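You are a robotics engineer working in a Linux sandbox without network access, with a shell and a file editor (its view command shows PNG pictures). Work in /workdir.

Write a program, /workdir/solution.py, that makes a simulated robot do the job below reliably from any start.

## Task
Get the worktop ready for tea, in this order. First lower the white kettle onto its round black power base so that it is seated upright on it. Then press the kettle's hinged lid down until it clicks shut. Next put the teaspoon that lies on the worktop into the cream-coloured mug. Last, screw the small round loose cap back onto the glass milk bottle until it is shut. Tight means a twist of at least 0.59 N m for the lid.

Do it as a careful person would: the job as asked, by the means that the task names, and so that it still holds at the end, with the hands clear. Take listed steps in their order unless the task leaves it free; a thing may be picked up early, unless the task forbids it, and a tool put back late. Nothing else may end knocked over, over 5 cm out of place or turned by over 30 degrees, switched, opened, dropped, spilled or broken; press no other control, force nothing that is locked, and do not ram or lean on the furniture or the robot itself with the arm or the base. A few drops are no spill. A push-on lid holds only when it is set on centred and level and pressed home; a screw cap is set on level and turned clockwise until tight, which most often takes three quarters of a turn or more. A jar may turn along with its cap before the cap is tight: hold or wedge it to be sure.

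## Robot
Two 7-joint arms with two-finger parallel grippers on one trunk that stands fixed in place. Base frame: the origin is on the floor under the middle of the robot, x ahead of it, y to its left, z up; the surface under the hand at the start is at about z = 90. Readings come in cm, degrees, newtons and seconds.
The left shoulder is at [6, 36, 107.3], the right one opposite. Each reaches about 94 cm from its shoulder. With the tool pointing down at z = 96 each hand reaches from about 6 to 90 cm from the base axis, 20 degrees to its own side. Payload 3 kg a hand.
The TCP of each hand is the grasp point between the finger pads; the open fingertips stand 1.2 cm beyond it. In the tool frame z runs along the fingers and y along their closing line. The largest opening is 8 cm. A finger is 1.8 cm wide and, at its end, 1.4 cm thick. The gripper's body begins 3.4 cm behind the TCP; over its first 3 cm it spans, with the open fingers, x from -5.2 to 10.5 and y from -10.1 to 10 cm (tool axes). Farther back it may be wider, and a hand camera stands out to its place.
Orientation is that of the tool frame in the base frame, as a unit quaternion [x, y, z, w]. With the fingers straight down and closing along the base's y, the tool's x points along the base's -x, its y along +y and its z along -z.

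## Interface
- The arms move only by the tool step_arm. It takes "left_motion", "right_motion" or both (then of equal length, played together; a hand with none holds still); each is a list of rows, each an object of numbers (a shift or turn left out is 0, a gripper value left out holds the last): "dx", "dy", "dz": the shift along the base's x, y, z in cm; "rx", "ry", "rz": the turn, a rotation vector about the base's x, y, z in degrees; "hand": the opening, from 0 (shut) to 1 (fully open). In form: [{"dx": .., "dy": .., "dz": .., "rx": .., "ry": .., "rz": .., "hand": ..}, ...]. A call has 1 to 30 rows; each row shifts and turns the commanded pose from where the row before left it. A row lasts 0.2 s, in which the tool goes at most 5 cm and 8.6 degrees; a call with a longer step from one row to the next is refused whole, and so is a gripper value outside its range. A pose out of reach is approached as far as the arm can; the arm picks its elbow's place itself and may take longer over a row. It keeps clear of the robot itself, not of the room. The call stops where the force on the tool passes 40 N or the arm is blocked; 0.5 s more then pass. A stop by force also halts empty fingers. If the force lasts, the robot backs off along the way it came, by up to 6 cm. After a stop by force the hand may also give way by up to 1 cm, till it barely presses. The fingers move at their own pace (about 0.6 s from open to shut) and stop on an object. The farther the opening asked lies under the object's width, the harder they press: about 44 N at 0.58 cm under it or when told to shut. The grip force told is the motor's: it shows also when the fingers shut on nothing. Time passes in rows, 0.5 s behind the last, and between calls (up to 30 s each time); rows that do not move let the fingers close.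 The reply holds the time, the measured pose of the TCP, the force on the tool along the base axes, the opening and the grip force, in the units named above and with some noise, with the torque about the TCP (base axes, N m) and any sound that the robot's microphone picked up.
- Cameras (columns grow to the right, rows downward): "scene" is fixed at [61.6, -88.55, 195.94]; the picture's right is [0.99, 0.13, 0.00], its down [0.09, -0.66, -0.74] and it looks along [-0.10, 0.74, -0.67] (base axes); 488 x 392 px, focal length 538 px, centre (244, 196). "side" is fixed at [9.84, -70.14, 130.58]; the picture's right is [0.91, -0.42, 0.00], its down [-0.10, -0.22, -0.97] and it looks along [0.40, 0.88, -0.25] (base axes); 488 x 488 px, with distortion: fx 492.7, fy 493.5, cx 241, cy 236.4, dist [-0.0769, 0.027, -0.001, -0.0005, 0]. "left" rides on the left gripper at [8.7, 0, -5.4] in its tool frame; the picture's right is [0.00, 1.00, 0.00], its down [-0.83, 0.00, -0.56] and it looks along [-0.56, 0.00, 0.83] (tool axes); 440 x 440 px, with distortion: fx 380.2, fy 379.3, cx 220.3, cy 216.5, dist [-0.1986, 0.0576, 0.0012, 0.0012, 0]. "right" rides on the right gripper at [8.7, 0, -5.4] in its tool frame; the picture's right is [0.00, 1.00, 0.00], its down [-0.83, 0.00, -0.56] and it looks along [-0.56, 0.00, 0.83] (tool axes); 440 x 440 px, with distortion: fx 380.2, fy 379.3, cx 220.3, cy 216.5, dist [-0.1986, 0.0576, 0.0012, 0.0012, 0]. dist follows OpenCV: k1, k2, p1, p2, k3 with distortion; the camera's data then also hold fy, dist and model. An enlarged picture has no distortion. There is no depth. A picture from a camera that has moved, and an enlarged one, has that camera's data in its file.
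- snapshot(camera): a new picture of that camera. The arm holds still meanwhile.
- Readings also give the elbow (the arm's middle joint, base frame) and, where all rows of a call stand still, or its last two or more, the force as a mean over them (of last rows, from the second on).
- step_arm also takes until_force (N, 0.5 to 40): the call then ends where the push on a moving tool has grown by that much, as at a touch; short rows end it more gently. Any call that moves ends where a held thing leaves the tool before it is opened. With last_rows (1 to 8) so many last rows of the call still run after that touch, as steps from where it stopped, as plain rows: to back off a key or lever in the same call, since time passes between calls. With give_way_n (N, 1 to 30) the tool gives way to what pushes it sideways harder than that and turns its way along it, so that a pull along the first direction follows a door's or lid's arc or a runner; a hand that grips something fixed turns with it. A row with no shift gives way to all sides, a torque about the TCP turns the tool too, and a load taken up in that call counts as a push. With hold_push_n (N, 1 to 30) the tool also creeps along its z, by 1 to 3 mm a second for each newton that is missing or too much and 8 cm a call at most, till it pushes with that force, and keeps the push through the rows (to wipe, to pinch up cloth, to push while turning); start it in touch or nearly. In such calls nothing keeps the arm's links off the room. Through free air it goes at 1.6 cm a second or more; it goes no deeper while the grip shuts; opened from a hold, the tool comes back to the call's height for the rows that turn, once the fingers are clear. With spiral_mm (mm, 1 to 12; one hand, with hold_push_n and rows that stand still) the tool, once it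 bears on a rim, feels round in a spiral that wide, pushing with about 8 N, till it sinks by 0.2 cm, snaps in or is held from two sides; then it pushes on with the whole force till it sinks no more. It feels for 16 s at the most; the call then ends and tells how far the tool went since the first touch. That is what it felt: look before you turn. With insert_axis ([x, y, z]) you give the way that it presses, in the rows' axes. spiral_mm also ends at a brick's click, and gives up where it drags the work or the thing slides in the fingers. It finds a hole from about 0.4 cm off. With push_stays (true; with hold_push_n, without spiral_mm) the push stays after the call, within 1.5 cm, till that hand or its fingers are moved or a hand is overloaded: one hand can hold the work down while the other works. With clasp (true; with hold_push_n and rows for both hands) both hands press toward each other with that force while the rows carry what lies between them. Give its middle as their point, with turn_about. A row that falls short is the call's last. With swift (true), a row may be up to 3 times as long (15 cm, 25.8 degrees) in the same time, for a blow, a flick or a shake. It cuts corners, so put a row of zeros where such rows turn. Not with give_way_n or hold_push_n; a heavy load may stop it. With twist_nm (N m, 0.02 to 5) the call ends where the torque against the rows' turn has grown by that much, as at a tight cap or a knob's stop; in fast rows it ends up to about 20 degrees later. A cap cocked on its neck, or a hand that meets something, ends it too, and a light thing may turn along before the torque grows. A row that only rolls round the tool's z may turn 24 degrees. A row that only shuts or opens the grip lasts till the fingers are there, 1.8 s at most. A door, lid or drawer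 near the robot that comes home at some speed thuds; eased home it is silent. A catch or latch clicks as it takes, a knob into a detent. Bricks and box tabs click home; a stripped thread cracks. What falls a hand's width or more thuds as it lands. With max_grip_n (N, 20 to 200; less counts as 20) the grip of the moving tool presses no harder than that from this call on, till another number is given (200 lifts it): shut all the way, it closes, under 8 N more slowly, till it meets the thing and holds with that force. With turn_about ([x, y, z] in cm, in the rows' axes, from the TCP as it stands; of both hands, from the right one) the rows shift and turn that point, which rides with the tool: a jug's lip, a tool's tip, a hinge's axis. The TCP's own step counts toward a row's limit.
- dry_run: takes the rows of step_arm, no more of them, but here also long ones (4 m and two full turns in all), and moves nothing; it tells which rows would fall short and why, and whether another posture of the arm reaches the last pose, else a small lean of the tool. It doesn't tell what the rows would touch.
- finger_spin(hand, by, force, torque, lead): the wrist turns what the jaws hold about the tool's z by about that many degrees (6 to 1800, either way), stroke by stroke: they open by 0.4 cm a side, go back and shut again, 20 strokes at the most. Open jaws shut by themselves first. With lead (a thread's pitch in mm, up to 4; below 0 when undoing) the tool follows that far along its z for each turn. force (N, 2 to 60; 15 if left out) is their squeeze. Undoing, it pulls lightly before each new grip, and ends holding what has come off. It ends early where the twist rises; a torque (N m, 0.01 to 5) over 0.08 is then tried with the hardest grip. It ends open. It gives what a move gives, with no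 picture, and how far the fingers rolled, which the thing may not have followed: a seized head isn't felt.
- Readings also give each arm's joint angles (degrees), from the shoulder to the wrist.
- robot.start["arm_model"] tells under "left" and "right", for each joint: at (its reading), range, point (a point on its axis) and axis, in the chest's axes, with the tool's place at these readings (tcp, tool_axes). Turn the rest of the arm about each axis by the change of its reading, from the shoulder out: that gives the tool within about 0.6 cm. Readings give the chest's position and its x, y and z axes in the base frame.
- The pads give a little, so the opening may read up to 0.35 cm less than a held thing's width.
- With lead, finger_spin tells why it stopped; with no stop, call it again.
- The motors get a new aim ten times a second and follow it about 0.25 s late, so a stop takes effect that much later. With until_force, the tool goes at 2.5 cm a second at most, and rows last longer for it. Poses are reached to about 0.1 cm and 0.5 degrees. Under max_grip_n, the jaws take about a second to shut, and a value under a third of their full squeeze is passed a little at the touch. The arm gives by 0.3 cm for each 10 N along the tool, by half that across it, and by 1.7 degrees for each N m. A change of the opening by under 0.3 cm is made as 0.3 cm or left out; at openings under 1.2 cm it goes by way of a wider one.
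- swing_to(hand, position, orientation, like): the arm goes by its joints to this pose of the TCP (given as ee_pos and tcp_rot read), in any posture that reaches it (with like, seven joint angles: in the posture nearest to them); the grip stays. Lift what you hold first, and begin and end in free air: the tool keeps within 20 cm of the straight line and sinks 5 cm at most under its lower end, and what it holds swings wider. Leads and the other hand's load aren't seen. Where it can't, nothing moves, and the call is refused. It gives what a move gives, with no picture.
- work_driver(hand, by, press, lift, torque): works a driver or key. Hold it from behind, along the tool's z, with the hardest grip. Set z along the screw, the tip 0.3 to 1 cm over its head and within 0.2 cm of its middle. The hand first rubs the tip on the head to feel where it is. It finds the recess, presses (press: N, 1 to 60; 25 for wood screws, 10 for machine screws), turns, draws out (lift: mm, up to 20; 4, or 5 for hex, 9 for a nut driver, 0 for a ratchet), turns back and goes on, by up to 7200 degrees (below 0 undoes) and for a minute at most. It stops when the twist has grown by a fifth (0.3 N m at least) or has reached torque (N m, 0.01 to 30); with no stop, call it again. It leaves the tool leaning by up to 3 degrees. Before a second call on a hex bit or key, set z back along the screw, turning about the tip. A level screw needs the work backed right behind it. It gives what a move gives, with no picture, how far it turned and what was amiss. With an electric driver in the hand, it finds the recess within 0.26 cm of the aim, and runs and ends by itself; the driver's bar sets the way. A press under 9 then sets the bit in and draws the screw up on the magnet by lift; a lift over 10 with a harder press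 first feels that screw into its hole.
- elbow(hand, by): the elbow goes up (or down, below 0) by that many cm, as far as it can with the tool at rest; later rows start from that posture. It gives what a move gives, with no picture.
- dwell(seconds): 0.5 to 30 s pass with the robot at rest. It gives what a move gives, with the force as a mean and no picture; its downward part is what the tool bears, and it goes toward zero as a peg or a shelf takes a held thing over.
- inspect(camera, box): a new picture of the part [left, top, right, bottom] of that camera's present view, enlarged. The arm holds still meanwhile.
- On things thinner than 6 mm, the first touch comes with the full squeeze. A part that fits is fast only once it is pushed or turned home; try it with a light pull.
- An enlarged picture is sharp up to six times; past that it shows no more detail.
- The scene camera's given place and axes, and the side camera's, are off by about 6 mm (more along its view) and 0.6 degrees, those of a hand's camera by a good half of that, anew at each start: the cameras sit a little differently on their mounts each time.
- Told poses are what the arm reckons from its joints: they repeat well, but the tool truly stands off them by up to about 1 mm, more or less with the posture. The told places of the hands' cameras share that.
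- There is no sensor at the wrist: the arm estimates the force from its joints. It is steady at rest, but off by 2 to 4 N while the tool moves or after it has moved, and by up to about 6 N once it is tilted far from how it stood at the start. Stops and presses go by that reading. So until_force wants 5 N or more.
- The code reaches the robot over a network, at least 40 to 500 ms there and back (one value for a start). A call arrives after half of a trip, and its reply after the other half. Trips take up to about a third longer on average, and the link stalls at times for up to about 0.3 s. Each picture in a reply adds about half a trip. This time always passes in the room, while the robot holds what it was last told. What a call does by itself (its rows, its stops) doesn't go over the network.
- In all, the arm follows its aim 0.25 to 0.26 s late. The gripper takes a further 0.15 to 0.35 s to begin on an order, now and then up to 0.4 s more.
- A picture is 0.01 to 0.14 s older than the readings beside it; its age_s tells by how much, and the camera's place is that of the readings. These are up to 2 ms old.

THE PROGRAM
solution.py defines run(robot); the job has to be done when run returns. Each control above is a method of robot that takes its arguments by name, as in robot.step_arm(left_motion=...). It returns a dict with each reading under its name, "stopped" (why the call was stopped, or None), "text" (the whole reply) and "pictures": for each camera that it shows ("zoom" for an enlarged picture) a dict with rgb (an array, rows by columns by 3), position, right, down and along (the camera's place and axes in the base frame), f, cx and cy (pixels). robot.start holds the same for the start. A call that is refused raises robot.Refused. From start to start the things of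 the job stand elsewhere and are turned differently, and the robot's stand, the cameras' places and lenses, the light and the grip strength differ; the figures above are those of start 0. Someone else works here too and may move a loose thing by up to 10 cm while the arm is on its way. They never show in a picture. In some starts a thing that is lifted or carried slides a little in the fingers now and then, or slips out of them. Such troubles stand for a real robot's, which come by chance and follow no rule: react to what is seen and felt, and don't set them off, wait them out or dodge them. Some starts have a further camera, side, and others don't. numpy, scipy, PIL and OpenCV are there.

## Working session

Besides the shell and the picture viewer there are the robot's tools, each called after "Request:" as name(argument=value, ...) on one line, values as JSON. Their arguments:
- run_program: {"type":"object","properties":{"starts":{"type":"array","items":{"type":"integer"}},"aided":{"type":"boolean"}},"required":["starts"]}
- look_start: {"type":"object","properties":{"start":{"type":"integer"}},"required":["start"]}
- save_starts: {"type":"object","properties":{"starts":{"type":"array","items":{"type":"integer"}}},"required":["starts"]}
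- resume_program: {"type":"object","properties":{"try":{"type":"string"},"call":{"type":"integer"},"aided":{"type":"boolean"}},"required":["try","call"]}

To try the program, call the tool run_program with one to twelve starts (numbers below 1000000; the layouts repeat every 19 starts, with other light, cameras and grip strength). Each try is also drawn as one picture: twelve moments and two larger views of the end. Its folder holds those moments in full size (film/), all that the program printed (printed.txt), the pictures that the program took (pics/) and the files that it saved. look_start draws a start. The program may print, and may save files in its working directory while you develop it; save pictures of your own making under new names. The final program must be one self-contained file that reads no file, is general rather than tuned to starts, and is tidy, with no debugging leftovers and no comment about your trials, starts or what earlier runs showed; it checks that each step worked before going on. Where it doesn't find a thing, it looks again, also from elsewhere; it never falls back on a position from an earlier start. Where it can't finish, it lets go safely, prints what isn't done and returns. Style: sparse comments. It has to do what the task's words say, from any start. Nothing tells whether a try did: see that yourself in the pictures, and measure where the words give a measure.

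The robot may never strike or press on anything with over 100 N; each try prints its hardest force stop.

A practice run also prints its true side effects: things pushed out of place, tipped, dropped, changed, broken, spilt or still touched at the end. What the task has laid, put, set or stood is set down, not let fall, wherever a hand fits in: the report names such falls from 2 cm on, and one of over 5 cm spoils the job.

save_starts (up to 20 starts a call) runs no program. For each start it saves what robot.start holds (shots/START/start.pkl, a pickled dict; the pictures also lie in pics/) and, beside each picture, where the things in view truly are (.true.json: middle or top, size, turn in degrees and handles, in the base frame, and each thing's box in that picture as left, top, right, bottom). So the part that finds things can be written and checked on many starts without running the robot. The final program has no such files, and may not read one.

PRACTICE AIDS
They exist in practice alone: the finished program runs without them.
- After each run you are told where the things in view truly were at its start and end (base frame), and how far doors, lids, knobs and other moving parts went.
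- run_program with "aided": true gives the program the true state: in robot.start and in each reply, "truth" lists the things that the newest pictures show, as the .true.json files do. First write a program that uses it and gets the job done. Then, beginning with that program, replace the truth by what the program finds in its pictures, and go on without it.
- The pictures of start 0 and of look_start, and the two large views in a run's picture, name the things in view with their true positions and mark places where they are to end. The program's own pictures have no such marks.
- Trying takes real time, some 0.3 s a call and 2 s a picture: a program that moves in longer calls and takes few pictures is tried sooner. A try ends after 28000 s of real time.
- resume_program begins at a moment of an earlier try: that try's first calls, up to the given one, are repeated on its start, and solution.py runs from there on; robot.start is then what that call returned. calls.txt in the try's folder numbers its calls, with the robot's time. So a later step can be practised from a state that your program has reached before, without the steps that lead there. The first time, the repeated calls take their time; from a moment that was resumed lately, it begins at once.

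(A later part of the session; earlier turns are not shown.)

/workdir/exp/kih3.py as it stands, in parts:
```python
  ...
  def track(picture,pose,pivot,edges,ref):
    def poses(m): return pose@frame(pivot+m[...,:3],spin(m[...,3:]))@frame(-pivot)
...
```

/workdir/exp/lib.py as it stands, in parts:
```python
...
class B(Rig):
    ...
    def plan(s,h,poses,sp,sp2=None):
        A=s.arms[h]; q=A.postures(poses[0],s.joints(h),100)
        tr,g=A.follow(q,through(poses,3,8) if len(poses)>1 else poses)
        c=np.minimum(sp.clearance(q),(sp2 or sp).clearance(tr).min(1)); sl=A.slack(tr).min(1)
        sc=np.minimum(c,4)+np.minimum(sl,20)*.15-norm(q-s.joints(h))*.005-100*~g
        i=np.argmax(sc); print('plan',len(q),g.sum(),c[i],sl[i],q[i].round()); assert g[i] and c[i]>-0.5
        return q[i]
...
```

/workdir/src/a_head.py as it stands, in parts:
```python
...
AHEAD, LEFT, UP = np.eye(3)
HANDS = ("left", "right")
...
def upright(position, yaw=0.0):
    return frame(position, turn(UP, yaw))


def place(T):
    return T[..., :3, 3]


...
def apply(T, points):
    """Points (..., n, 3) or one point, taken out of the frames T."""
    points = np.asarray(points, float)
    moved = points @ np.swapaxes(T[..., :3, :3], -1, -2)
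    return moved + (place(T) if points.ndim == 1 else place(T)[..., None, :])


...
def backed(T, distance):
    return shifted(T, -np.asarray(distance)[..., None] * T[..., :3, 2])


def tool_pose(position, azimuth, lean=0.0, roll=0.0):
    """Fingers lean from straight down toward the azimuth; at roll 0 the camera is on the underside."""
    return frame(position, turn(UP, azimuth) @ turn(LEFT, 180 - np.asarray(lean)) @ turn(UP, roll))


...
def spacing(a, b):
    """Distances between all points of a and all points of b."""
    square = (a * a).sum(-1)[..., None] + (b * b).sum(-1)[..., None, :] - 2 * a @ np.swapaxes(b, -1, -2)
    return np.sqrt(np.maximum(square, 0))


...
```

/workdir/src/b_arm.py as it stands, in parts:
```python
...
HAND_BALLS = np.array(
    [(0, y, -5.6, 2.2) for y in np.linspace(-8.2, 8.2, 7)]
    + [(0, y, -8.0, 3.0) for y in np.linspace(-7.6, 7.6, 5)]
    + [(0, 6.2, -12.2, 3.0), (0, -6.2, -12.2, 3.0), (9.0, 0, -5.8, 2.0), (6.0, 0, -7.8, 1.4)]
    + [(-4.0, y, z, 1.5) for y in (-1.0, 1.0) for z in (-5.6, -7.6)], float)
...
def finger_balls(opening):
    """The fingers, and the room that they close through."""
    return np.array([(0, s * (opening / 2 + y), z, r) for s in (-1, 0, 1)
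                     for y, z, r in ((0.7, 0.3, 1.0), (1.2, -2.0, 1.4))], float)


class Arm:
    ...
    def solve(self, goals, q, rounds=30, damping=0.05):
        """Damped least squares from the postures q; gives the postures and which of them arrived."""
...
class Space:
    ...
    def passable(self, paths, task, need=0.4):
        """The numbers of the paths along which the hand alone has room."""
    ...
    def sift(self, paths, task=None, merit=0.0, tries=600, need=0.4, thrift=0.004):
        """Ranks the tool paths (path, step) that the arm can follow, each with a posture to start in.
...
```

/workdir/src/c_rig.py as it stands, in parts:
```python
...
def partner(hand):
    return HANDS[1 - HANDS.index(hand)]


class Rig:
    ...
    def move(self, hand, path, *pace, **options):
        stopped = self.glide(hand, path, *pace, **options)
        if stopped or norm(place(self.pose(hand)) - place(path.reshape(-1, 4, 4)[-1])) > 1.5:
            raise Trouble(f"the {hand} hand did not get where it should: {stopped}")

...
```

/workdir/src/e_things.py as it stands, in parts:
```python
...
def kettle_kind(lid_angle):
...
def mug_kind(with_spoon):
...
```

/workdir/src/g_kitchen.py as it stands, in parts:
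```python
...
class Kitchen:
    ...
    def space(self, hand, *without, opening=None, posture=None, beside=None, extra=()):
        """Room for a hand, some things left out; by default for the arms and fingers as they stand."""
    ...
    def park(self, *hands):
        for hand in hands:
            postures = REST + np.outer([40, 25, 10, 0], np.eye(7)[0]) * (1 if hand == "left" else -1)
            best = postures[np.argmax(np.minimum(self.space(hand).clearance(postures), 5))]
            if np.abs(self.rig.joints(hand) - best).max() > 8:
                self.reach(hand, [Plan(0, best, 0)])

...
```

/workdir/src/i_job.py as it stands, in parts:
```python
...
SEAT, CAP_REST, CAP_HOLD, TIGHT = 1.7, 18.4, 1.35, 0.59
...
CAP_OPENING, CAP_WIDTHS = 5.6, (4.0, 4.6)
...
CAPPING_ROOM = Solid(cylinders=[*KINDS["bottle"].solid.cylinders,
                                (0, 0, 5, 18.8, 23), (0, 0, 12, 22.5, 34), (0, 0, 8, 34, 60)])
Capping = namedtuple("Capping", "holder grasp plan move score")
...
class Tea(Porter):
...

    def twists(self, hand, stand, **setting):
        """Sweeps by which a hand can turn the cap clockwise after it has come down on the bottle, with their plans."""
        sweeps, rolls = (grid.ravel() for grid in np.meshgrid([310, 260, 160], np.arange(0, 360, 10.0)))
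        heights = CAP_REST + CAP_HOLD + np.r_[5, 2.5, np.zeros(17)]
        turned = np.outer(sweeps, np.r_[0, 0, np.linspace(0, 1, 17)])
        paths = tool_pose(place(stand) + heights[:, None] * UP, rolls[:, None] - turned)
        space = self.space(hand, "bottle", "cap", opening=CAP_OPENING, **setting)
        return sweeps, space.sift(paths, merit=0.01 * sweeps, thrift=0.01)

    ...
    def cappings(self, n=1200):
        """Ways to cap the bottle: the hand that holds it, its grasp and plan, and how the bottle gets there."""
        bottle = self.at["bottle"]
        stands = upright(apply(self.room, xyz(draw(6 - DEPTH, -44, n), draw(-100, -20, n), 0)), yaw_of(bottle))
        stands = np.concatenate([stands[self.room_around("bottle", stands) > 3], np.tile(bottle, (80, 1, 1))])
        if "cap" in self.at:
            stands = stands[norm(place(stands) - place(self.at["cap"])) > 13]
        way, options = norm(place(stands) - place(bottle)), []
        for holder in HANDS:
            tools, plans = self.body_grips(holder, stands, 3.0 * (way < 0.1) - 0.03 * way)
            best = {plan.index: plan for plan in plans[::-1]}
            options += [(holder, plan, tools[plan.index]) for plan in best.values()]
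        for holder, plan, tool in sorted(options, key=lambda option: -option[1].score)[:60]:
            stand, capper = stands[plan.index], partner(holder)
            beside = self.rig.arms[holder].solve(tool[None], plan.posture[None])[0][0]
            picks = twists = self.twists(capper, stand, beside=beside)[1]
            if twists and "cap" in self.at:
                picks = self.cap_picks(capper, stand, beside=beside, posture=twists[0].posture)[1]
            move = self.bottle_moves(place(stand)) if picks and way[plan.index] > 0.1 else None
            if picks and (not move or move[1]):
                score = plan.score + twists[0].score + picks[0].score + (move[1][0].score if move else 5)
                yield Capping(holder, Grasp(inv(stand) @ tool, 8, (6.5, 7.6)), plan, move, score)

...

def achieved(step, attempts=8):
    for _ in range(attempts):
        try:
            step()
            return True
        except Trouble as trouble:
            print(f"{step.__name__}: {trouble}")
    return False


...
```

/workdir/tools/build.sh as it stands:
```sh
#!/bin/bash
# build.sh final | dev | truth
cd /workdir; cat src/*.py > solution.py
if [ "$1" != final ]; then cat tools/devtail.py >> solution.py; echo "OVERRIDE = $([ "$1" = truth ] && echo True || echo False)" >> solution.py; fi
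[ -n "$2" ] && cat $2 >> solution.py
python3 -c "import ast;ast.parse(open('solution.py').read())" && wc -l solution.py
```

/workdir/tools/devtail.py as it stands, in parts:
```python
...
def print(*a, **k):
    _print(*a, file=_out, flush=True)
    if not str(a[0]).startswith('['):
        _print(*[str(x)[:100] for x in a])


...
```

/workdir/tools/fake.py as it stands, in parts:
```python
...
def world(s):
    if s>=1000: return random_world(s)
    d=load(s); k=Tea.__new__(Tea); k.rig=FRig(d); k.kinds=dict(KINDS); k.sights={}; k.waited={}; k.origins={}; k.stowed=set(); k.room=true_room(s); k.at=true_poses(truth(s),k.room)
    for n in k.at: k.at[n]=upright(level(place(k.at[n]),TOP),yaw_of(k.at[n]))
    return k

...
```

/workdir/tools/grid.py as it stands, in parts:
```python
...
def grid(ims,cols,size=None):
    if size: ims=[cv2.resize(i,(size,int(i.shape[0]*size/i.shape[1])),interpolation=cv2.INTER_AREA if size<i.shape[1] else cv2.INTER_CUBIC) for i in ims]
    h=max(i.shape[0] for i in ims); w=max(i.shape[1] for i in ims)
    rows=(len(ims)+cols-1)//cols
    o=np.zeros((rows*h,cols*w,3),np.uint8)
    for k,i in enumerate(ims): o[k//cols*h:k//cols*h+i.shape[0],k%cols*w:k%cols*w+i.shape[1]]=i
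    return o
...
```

```bash
cd /workdir && cat > exp/tw2.py <<'EOF'
import sys; sys.path.insert(0,'/workdir/tools')
from fake import *
k=world(17); k.park(*HANDS); k.at['kettle']=upright(place(k.at['base'])+1.7*UP,-100); del k.at['spoon']; k.kinds['mug']=mug_kind(True); k.kinds['kettle']=kettle_kind(0)
k.at['bottle']=upright((40,-6.7,90))
for lean in (82,86,91):
  row=[]
  for h in (5,6,6.5,7,7.5):
    tool=backed(tool_pose((0,0,h),0,lean,180),0.6)
    balls=np.vstack([HAND_BALLS,finger_balls(8)]); A=apply(tool,balls[:,:3]); ra=balls[:,3]+0.5
    rid=np.vstack([HAND_BALLS,finger_balls(CAP_OPENING)])
    B=apply(tool_pose((0,0,CAP_REST+CAP_HOLD),np.arange(0,360,10.)),rid[:,:3])
    row.append((spacing(B,A)-rid[:,3,None]-ra).min())
  print(lean,np.round(row,2))
for L in (17,14,0,3,11):
  k=world(L); k.park(*HANDS); k.at['kettle']=upright(place(k.at['base'])+1.7*UP,-100); del k.at['spoon']; k.kinds['mug']=mug_kind(True); k.kinds['kettle']=kettle_kind(0)
  for c in itertools.islice(k.cappings(),8):
    st=c.move[1][0].track[-1] if c.move else k.at['bottle']
    beside=k.rig.arms[c.holder].solve((st@c.grasp.poses)[None],c.plan.posture[None])[0][0]
    sw,tw=k.twists(partner(c.holder),st,beside=beside)
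    sp=k.space(partner(c.holder),'bottle','cap',opening=CAP_OPENING,beside=beside)
    sweeps, rolls = (grid.ravel() for grid in np.meshgrid([310, 260, 160], np.arange(0, 360, 10.0)))
    heights = CAP_REST + CAP_HOLD + np.r_[5, 2.5, np.zeros(17)]
    paths = tool_pose(place(st) + heights[:, None] * UP, rolls[:, None] - np.outer(sweeps, np.r_[0, 0, np.linspace(0, 1, 17)]))
    print(L,c.holder,'%.1f'%c.score,'h %.1f lean %.0f'%(place(c.grasp.poses)[2],np.degrees(np.arccos(-c.grasp.poses[2,2]))),[len(sp.sift(paths,need=n)) for n in (0.2,0.4,0.55,0.7,1.0)],'hand only',[len(sp.passable(paths,None,n)) for n in (0.2,0.4,0.55,0.7,1.0)],flush=True)
EOF
OMP_NUM_THREADS=1 python3 exp/tw2.py
```

```text
82 [ 1.41  0.48  0.02 -0.41 -0.83]
86 [ 2.01  1.11  0.69  0.27 -0.11]
91 [2.85 1.99 1.58 1.19 0.83]
17 left 11.5 h 7.5 lean 88 [51, 37, 0, 0, 0] hand only [108, 36, 0, 0, 0]
17 right 10.5 h 6.8 lean 86 [56, 67, 0, 0, 0] hand only [108, 108, 0, 0, 0]
17 left 11.0 h 6.5 lean 87 [71, 70, 47, 62, 0] hand only [108, 108, 108, 108, 0]
17 right 10.4 h 6.9 lean 89 [38, 67, 51, 39, 0] hand only [108, 108, 108, 108, 0]
17 right 9.8 h 6.8 lean 86 [55, 49, 0, 0, 0] hand only [108, 108, 0, 0, 0]
17 left 5.8 h 6.5 lean 84 [8, 8, 0, 0, 0] hand only [108, 98, 0, 0, 0]
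17 left 10.7 h 6.1 lean 85 [72, 59, 70, 77, 0] hand only [108, 108, 108, 108, 4]
17 right 4.8 h 6.9 lean 90 [35, 28, 25, 30, 25] hand only [108, 108, 108, 108, 108]
14 right 11.5 h 6.4 lean 85 [60, 62, 68, 31, 0] hand only [108, 108, 108, 108, 0]
14 left 10.2 h 6.5 lean 87 [100, 89, 100, 85, 0] hand only [108, 108, 108, 108, 0]
14 right 9.9 h 6.4 lean 84 [62, 65, 12, 0, 0] hand only [108, 108, 8, 0, 0]
14 right 11.6 h 6.9 lean 90 [78, 66, 80, 54, 76] hand only [108, 108, 108, 108, 108]
14 left 8.2 h 6.1 lean 85 [73, 80, 80, 88, 0] hand only [108, 108, 108, 108, 0]
14 left 12.8 h 5.8 lean 86 [73, 67, 59, 60, 57] hand only [108, 108, 108, 108, 108]
14 left 8.6 h 5.9 lean 82 [83, 102, 117, 90, 0] hand only [108, 108, 108, 108, 0]
14 right 8.6 h 6.3 lean 88 [38, 45, 36, 57, 47] hand only [108, 108, 108, 108, 108]
0 left 11.9 h 6.9 lean 86 [56, 54, 0, 0, 0] hand only [108, 8, 0, 0, 0]
0 right 9.5 h 7.5 lean 89 [56, 36, 0, 0, 0] hand only [108, 32, 0, 0, 0]
0 right 11.7 h 6.5 lean 84 [53, 78, 0, 0, 0] hand only [108, 108, 0, 0, 0]
0 right 9.5 h 6.8 lean 91 [41, 30, 42, 31, 33] hand only [108, 108, 108, 108, 108]
0 left 9.7 h 6.0 lean 82 [104, 104, 114, 0, 0] hand only [108, 108, 108, 0, 0]
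0 right 9.9 h 5.7 lean 83 [58, 47, 67, 56, 0] hand only [108, 108, 108, 108, 0]
3 right 12.2 h 6.5 lean 85 [67, 84, 0, 0, 0] hand only [108, 108, 0, 0, 0]
3 right 14.2 h 6.9 lean 88 [79, 92, 67, 91, 0] hand only [108, 108, 108, 108, 0]
3 left 12.3 h 6.4 lean 86 [37, 47, 40, 39, 0] hand only [108, 108, 108, 108, 0]
3 left 7.8 h 7.5 lean 89 [102, 102, 0, 0, 0] hand only [108, 108, 0, 0, 0]
3 right 13.3 h 6.4 lean 87 [80, 98, 87, 83, 0] hand only [108, 108, 108, 108, 0]
3 left 7.6 h 6.7 lean 89 [21, 14, 18, 14, 23] hand only [108, 108, 108, 108, 76]
3 right 12.2 h 7.2 lean 90 [56, 60, 64, 71, 0] hand only [108, 108, 108, 108, 0]
3 left 8.9 h 7.0 lean 88 [68, 79, 53, 54, 0] hand only [108, 108, 108, 108, 0]
11 left 15.1 h 7.1 lean 89 [58, 53, 44, 62, 0] hand only [108, 108, 108, 108, 0]
11 left 11.2 h 6.7 lean 86 [38, 59, 0, 0, 0] hand only [108, 108, 0, 0, 0]
11 left 14.0 h 6.7 lean 86 [50, 36, 0, 0, 0] hand only [108, 108, 0, 0, 0]
11 right 11.8 h 7.1 lean 87 [102, 81, 0, 0, 0] hand only [108, 108, 0, 0, 0]
11 left 14.7 h 7.1 lean 89 [76, 84, 64, 81, 0] hand only [108, 108, 108, 108, 0]
11 left 14.6 h 6.5 lean 87 [56, 70, 50, 53, 0] hand only [108, 108, 108, 108, 0]
11 right 10.1 h 6.1 lean 82 [84, 84, 0, 0, 0] hand only [108, 108, 0, 0, 0]
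11 right 10.2 h 7.4 lean 88 [75, 0, 0, 0, 0] hand only [108, 2, 0, 0, 0]
```

```bash
cd /workdir && sed -i 's/(0, 0, 5, 18.8, 23)/(0, 0, 5, 18.2, 23)/' src/i_job.py && OMP_NUM_THREADS=1 python3 exp/tw2.py | cut -c1-100
```

```text
82 [ 1.41  0.48  0.02 -0.41 -0.83]
86 [ 2.01  1.11  0.69  0.27 -0.11]
91 [2.85 1.99 1.58 1.19 0.83]
17 left 12.2 h 6.5 lean 87 [70, 63, 58, 58, 0] hand only [108, 108, 108, 108, 0]
17 right 9.6 h 6.8 lean 86 [52, 54, 0, 0, 0] hand only [108, 108, 0, 0, 0]
17 left 11.4 h 6.1 lean 85 [60, 62, 62, 77, 0] hand only [108, 108, 108, 108, 4]
17 left 3.1 h 6.5 lean 84 [8, 11, 0, 0, 0] hand only [108, 98, 0, 0, 0]
17 right 7.8 h 6.5 lean 86 [54, 50, 45, 46, 0] hand only [108, 108, 108, 108, 0]
17 right 7.7 h 5.8 lean 84 [67, 63, 80, 68, 41] hand only [108, 108, 108, 108, 102]
17 left 5.6 h 7.5 lean 90 [49, 45, 48, 64, 0] hand only [108, 108, 108, 2, 0]
17 right 7.5 h 6.4 lean 89 [42, 32, 39, 28, 38] hand only [108, 108, 108, 108, 108]
14 right 7.7 h 6.5 lean 86 [69, 82, 71, 0, 0] hand only [108, 108, 108, 0, 0]
14 left 11.1 h 6.5 lean 88 [64, 57, 62, 54, 72] hand only [108, 108, 108, 108, 108]
14 right 11.4 h 7.1 lean 88 [99, 118, 65, 0, 0] hand only [108, 108, 16, 0, 0]
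14 right 10.5 h 7.1 lean 91 [64, 57, 45, 61, 66] hand only [108, 108, 108, 108, 108]
14 left 9.4 h 6.8 lean 86 [86, 85, 0, 0, 0] hand only [108, 108, 0, 0, 0]
14 right 7.8 h 6.7 lean 90 [74, 86, 93, 82, 68] hand only [108, 108, 108, 108, 108]
14 left 10.6 h 7.2 lean 91 [85, 87, 97, 86, 0] hand only [108, 108, 108, 108, 0]
14 right 10.1 h 5.6 lean 83 [114, 109, 99, 112, 75] hand only [108, 108, 108, 108, 36]
0 left 13.5 h 5.9 lean 82 [135, 110, 101, 0, 0] hand only [108, 108, 108, 0, 0]
0 left 10.5 h 6.5 lean 85 [85, 83, 87, 0, 0] hand only [108, 108, 108, 0, 0]
0 left 14.7 h 6.4 lean 88 [104, 94, 87, 103, 98] hand only [108, 108, 108, 108, 108]
0 right 11.6 h 6.4 lean 86 [46, 51, 42, 35, 0] hand only [108, 108, 108, 108, 0]
0 left 9.5 h 6.5 lean 87 [52, 45, 48, 37, 0] hand only [108, 108, 108, 108, 0]
0 left 10.1 h 6.2 lean 86 [32, 35, 48, 44, 11] hand only [108, 108, 108, 108, 16]
0 left 8.4 h 6.0 lean 87 [91, 78, 90, 97, 103] hand only [108, 108, 108, 108, 108]
0 left 11.1 h 6.4 lean 90 [52, 34, 42, 58, 34] hand only [108, 108, 108, 108, 108]
3 left 12.8 h 6.7 lean 88 [49, 41, 43, 42, 0] hand only [108, 108, 108, 108, 0]
3 left 14.2 h 6.4 lean 85 [78, 73, 76, 76, 0] hand only [108, 108, 108, 108, 0]
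3 right 7.7 h 6.2 lean 83 [78, 63, 0, 0, 0] hand only [108, 108, 0, 0, 0]
3 left 13.3 h 6.5 lean 88 [39, 37, 41, 41, 30] hand only [108, 108, 108, 108, 108]
3 left 13.5 h 7.2 lean 88 [77, 82, 54, 0, 0] hand only [108, 108, 108, 0, 0]
3 left 12.7 h 7.1 lean 88 [64, 82, 86, 0, 0] hand only [108, 108, 8, 0, 0]
3 right 13.7 h 5.8 lean 82 [88, 96, 91, 85, 0] hand only [108, 108, 108, 108, 0]
3 right 8.4 h 6.3 lean 83 [41, 65, 0, 0, 0] hand only [108, 108, 0, 0, 0]
11 left 14.9 h 7.2 lean 89 [87, 88, 86, 84, 0] hand only [108, 108, 108, 108, 0]
11 left 11.7 h 6.2 lean 82 [55, 65, 0, 0, 0] hand only [108, 108, 0, 0, 0]
11 right 11.8 h 6.3 lean 83 [71, 84, 0, 0, 0] hand only [108, 108, 0, 0, 0]
11 right 13.0 h 6.1 lean 82 [106, 109, 0, 0, 0] hand only [108, 108, 0, 0, 0]
11 right 13.6 h 7.1 lean 90 [76, 81, 76, 93, 41] hand only [108, 108, 108, 108, 42]
11 right 13.6 h 6.5 lean 87 [113, 104, 100, 87, 0] hand only [108, 108, 108, 108, 0]
11 right 10.8 h 6.6 lean 87 [100, 93, 102, 104, 0] hand only [108, 108, 108, 108, 0]
11 left 13.3 h 6.6 lean 87 [51, 53, 44, 50, 0] hand only [108, 108, 108, 108, 0]
```

```bash
cd /workdir && sed -i 's/(0, 0, 5, 18.2, 23)/(0, 0, 5, 18.5, 23)/' src/i_job.py && python3 - <<'EOF'
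p='src/i_job.py'; s=open(p).read()
s=s.replace("def twists(self, hand, stand, **setting):","def twists(self, hand, stand, need=0.25, **setting):")
s=s.replace("space.sift(paths, merit=0.01 * sweeps, thrift=0.01)","space.sift(paths, merit=0.01 * sweeps, need=need, thrift=0.01)")
s=s.replace("self.twists(capper, stand, beside=beside)[1]","self.twists(capper, stand, 0.55, beside=beside)[1]")
open(p,'w').write(s)
EOF
for s in 2021 2022 2026; do echo == $s; grep -v "find " runs/055_start$s/log.txt | grep -B7 -A1 "TROUBLE" | grep -v -E "^(cap_b|put_s|shut_l|return_)" | cut -c1-210 | head -36; done
```

```text
== 2021
[126.8 #84 p25] reach left n 268 score 3.2 [ -13.   27.   51.   89. -104.   90.  -66.] off 4.2
[127.8 #86 p26] ===== shut_lid
[131.2 #87 p26] grip left 0.0 26.8 [ 76.77  21.55 124.64]
[134.7 #89 p26] reach left n 105 score 3.8 [-13.  23.   7.  88. -61.  19. -81.] off 0.8
[139.1 #90 p26]     step_arm stopped:  heard: click
[142.0 #92 p26] reach left n 306 score 4.5 [-18.   4.  16. 103. -69.  27. -82.] off 2.7
[143.0 #94 p27] lid marked 1.00
[143.0 #94 p27] TROUBLE there is no free way for the left arm
--
[218.4 #134 p35] set_down right 0.01 [-0.7, 0.1, 2.6] [-0.18, 0.15, -0.1] 3.02
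[220.9 #136 p35] grip right 0.68 39.1 [ 64.89 -23.29  91.45]
[231.5 #140 p35] reach right n 105 score 1.6 [   7.    2.   13.  123.   73.   83. -125.] off 6.5
[232.5 #142 p36] spoon_in_hand 0.28 rolled False pitch 0 shift [0. 0. 0.] centre [ 48.08  -0.71 109.26] None
[238.5 #145 p37] spoon_in_hand 0.46 rolled False pitch 38 shift [1. 0. 0.] centre [ 47.46   0.7  100.37] None
[249.6 #150 p37] reach right n 1 score 1.5 [  5.  13.   7. 109.  -2.  60.  -1.] off 4.0
[258.5 #152 p37]     step_arm stopped: stopped in row 20 (right hand): the force on the tool changed by as much as was asked; the commanded pose now  heard: None
[265.0 #154 p37] TROUBLE the spoon's bowl still shows, so it is not in the mug
--
[405.5 #239 p56] carry bottle left from [74.62 -7.83 90.  ] yaw [-0. -0.] to [51.13 11.71 90.  ] entry [0. 0.] lifts [1 1 1 1 1 1 1 1 1 1 1 1] open 7.0
[433.5 #241 p56] reach left n 257 score 4.1 [-4. 26. 30. 99. 84. 39. 63.] off 0.1
[434.5 #243 p57] confirm bottle 0.42 at [74.61 -8.01 90.   -0.07]
[438.5 #246 p58] confirm bottle 0.52 at [74.61 -8.13 90.   -0.07]
[442.6 #248 p58] grip left 4.32 38.7 [ 74.62  -8.16 106.  ]
[449.9 #254 p58] set_down left 1.58 [-0.4, -2.5, 4.0] [0.59, 0.0, 0.35] 3.83
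[457.2 #258 p58] legs [1.3 w4.32 ] [1.6 w3.91  LOOSE] [1.6 w3.91  LOOSE]
[457.2 #258 p58] TROUBLE the bottle slid in the fingers
--
[672.8 #375 p76] carry bottle right from [70.1 -8.1 90. ] yaw [-0. -0.] to [74.59 -8.16 90.  ] entry [0. 0.] lifts [1 1 1 1 1 1 1 1 1 1 1 1] open 7.0
[680.4 #378 p76] reach right n 380 score 3.6 [ 23.   2.  11. 125. -99.  39. -59.] off 5.0
[681.4 #380 p77] confirm bottle 0.49 at [70.19 -8.09 90.   -0.34]
[685.3 #383 p78] confirm bottle 0.59 at [70.4  -8.22 90.   -0.34]
[689.7 #385 p78] grip right 4.34 39.4 [ 70.37  -8.29 106.03]
[695.3 #389 p78] set_down right 0.71 [2.1, 2.6, -3.7] [-0.06, -0.03, -0.17] 4.0
[701.8 #392 p78] legs [1.2 w4.34 ] [1.3 w4.00  LOOSE] [1.3 w4.00  LOOSE]
[701.8 #392 p78] TROUBLE the bottle slid in the fingers
== 2022
[378.8 #202 p47] confirm bottle 0.50 at [72.62 -3.95 90.   -0.36]
[382.8 #205 p48] confirm bottle 0.39 at [72.63 -3.96 90.   -0.36]
[386.9 #207 p48] grip left 4.29 37.6 [ 72.65  -3.99 106.  ]
[401.1 #215 p48] set_down left 0.00 [0.8, 1.1, -5.6] [0.09, 0.14, -0.15] 4.29
[407.0 #218 p48] legs [1.3 w4.29 ] [1.3 w4.29 ] [1.3 w4.29 ] [1.3 w4.29 ] [1.3 w4.29 ] [1.3 w4.29 ] [1.3 w4.29 ]
[412.4 #222 p48] REFUSED swing_to was refused: it found no way there; nothing moved [-81. -42.  90.  79. -37.  98. -47.] [ 57. -17. 139.] from [ 39. -32.   1. 105.   0. 100.  -0.] [-39. -32.  -1. 105.  -0. 100.
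[415.4 #224 p48] REFUSED swing_to was refused: it found no way there; nothing moved [-103.  -60.   54.   71.  -28.   82.  -68.] [ 50. -32. 163.] from [ 39. -32.   1. 105.   0. 100.  -0.] [-69. -46.  26.  88. -1
[419.0 #225 p48] TROUBLE the right arm left its way: None
== 2026
[312.5 #171 p39] spoon_in_hand 0.28 rolled False pitch 0 shift [-3.4  0.   0. ] centre [ 71.58   5.8  106.1 ] None
[314.5 #173 p39] reach right n 239 score 5.7 [ 44.  29.  -7.  76. -50.  56.  83.] off 0.5
[315.6 #175 p40] spoon_in_hand 0.19 rolled False pitch 22 shift [-3.2  0.   0. ] centre [ 75.26   4.41 106.63] None
[319.8 #179 p40] reach right n 124 score 5.1 [ 35.  33.   1.  61. -21.  65.  48.] off 0.5
[320.8 #181 p41] spoon_in_hand 0.09 rolled False pitch 0 shift [-0.2  0.   0. ] centre [ 72.13   5.6  109.2 ] None
[323.4 #183 p41] reach right n 1 score 4.0 [ 4. 29. 30. 86. -4. 89. 27.] off 1.2
[332.5 #185 p41]     step_arm stopped: stopped in row 20 (right hand): the force on the tool changed by as much as was asked; the commanded pose now  heard: None
[339.0 #187 p41] TROUBLE the spoon does not sit well in the fingers
--
[479.6 #267 p59] carry bottle right from [78.84 -4.88 90.  ] yaw [-0. -0.] to [52.06  3.18 90.  ] entry [0. 0.] lifts [1 1 1 1 1 1 1 1 1 1 1 1] open 7.0
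[507.2 #271 p59] reach right n 208 score 2.2 [  32.   15.   -8.  110. -139.   23.  -32.] off 1.6
[508.3 #273 p60] confirm bottle 0.55 at [78.97 -4.78 90.   -0.  ]
[512.5 #276 p61] confirm bottle 0.55 at [78.91 -4.78 90.   -0.  ]
[517.4 #278 p61] grip right 4.35 42.1 [ 78.89  -4.78 105.97]
[529.0 #285 p61] set_down right 0.62 [0.1, 0.0, 0.8] [-0.13, 0.65, -0.11] 4.1
[535.7 #288 p61] legs [1.2 w4.35 ] [1.3 w4.35 ] [1.4 w4.35 ] [1.3 w4.35 ] [1.3 w4.10  LOOSE] [1.3 w4.10  LOOSE]
[535.7 #288 p61] TROUBLE the bottle slid in the fingers
--
[777.9 #423 p81] carry bottle left from [50.64  8.14 90.  ] yaw [-0. -0.] to [78.76 -5.11 90.  ] entry [0. 0.] lifts [1 1 1 1 1 1 1 1 1 1 1 1] open 7.0
[785.2 #426 p81] reach left n 314 score 2.6 [  30.  -30.   11.  157. -105.   29.  -53.] off 0.8
[786.2 #428 p82] confirm bottle 0.43 at [50.83  7.99 90.   -0.16]
[790.2 #431 p83] confirm bottle 0.57 at [51.08  7.97 90.   -0.16]
[794.4 #433 p83] grip left 4.3 41.6 [ 51.05   7.95 105.95]
[800.7 #437 p83] set_down left 1.03 [-4.0, -2.1, 0.8] [0.28, 0.05, 0.33] 3.85
[807.5 #441 p83] legs [1.4 w4.30 ] [1.1 w3.85  LOOSE] [1.3 w3.85  LOOSE]
[807.5 #441 p83] TROUBLE the bottle slid in the fingers
```

```bash
cd /workdir && sed -i 's/def achieved(step, attempts=8)/def achieved(step, attempts=10)/' src/i_job.py && awk 'length>120{print FILENAME": "FNR}' src/*.py; tools/build.sh dev
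```

```text
2280 solution.py
```

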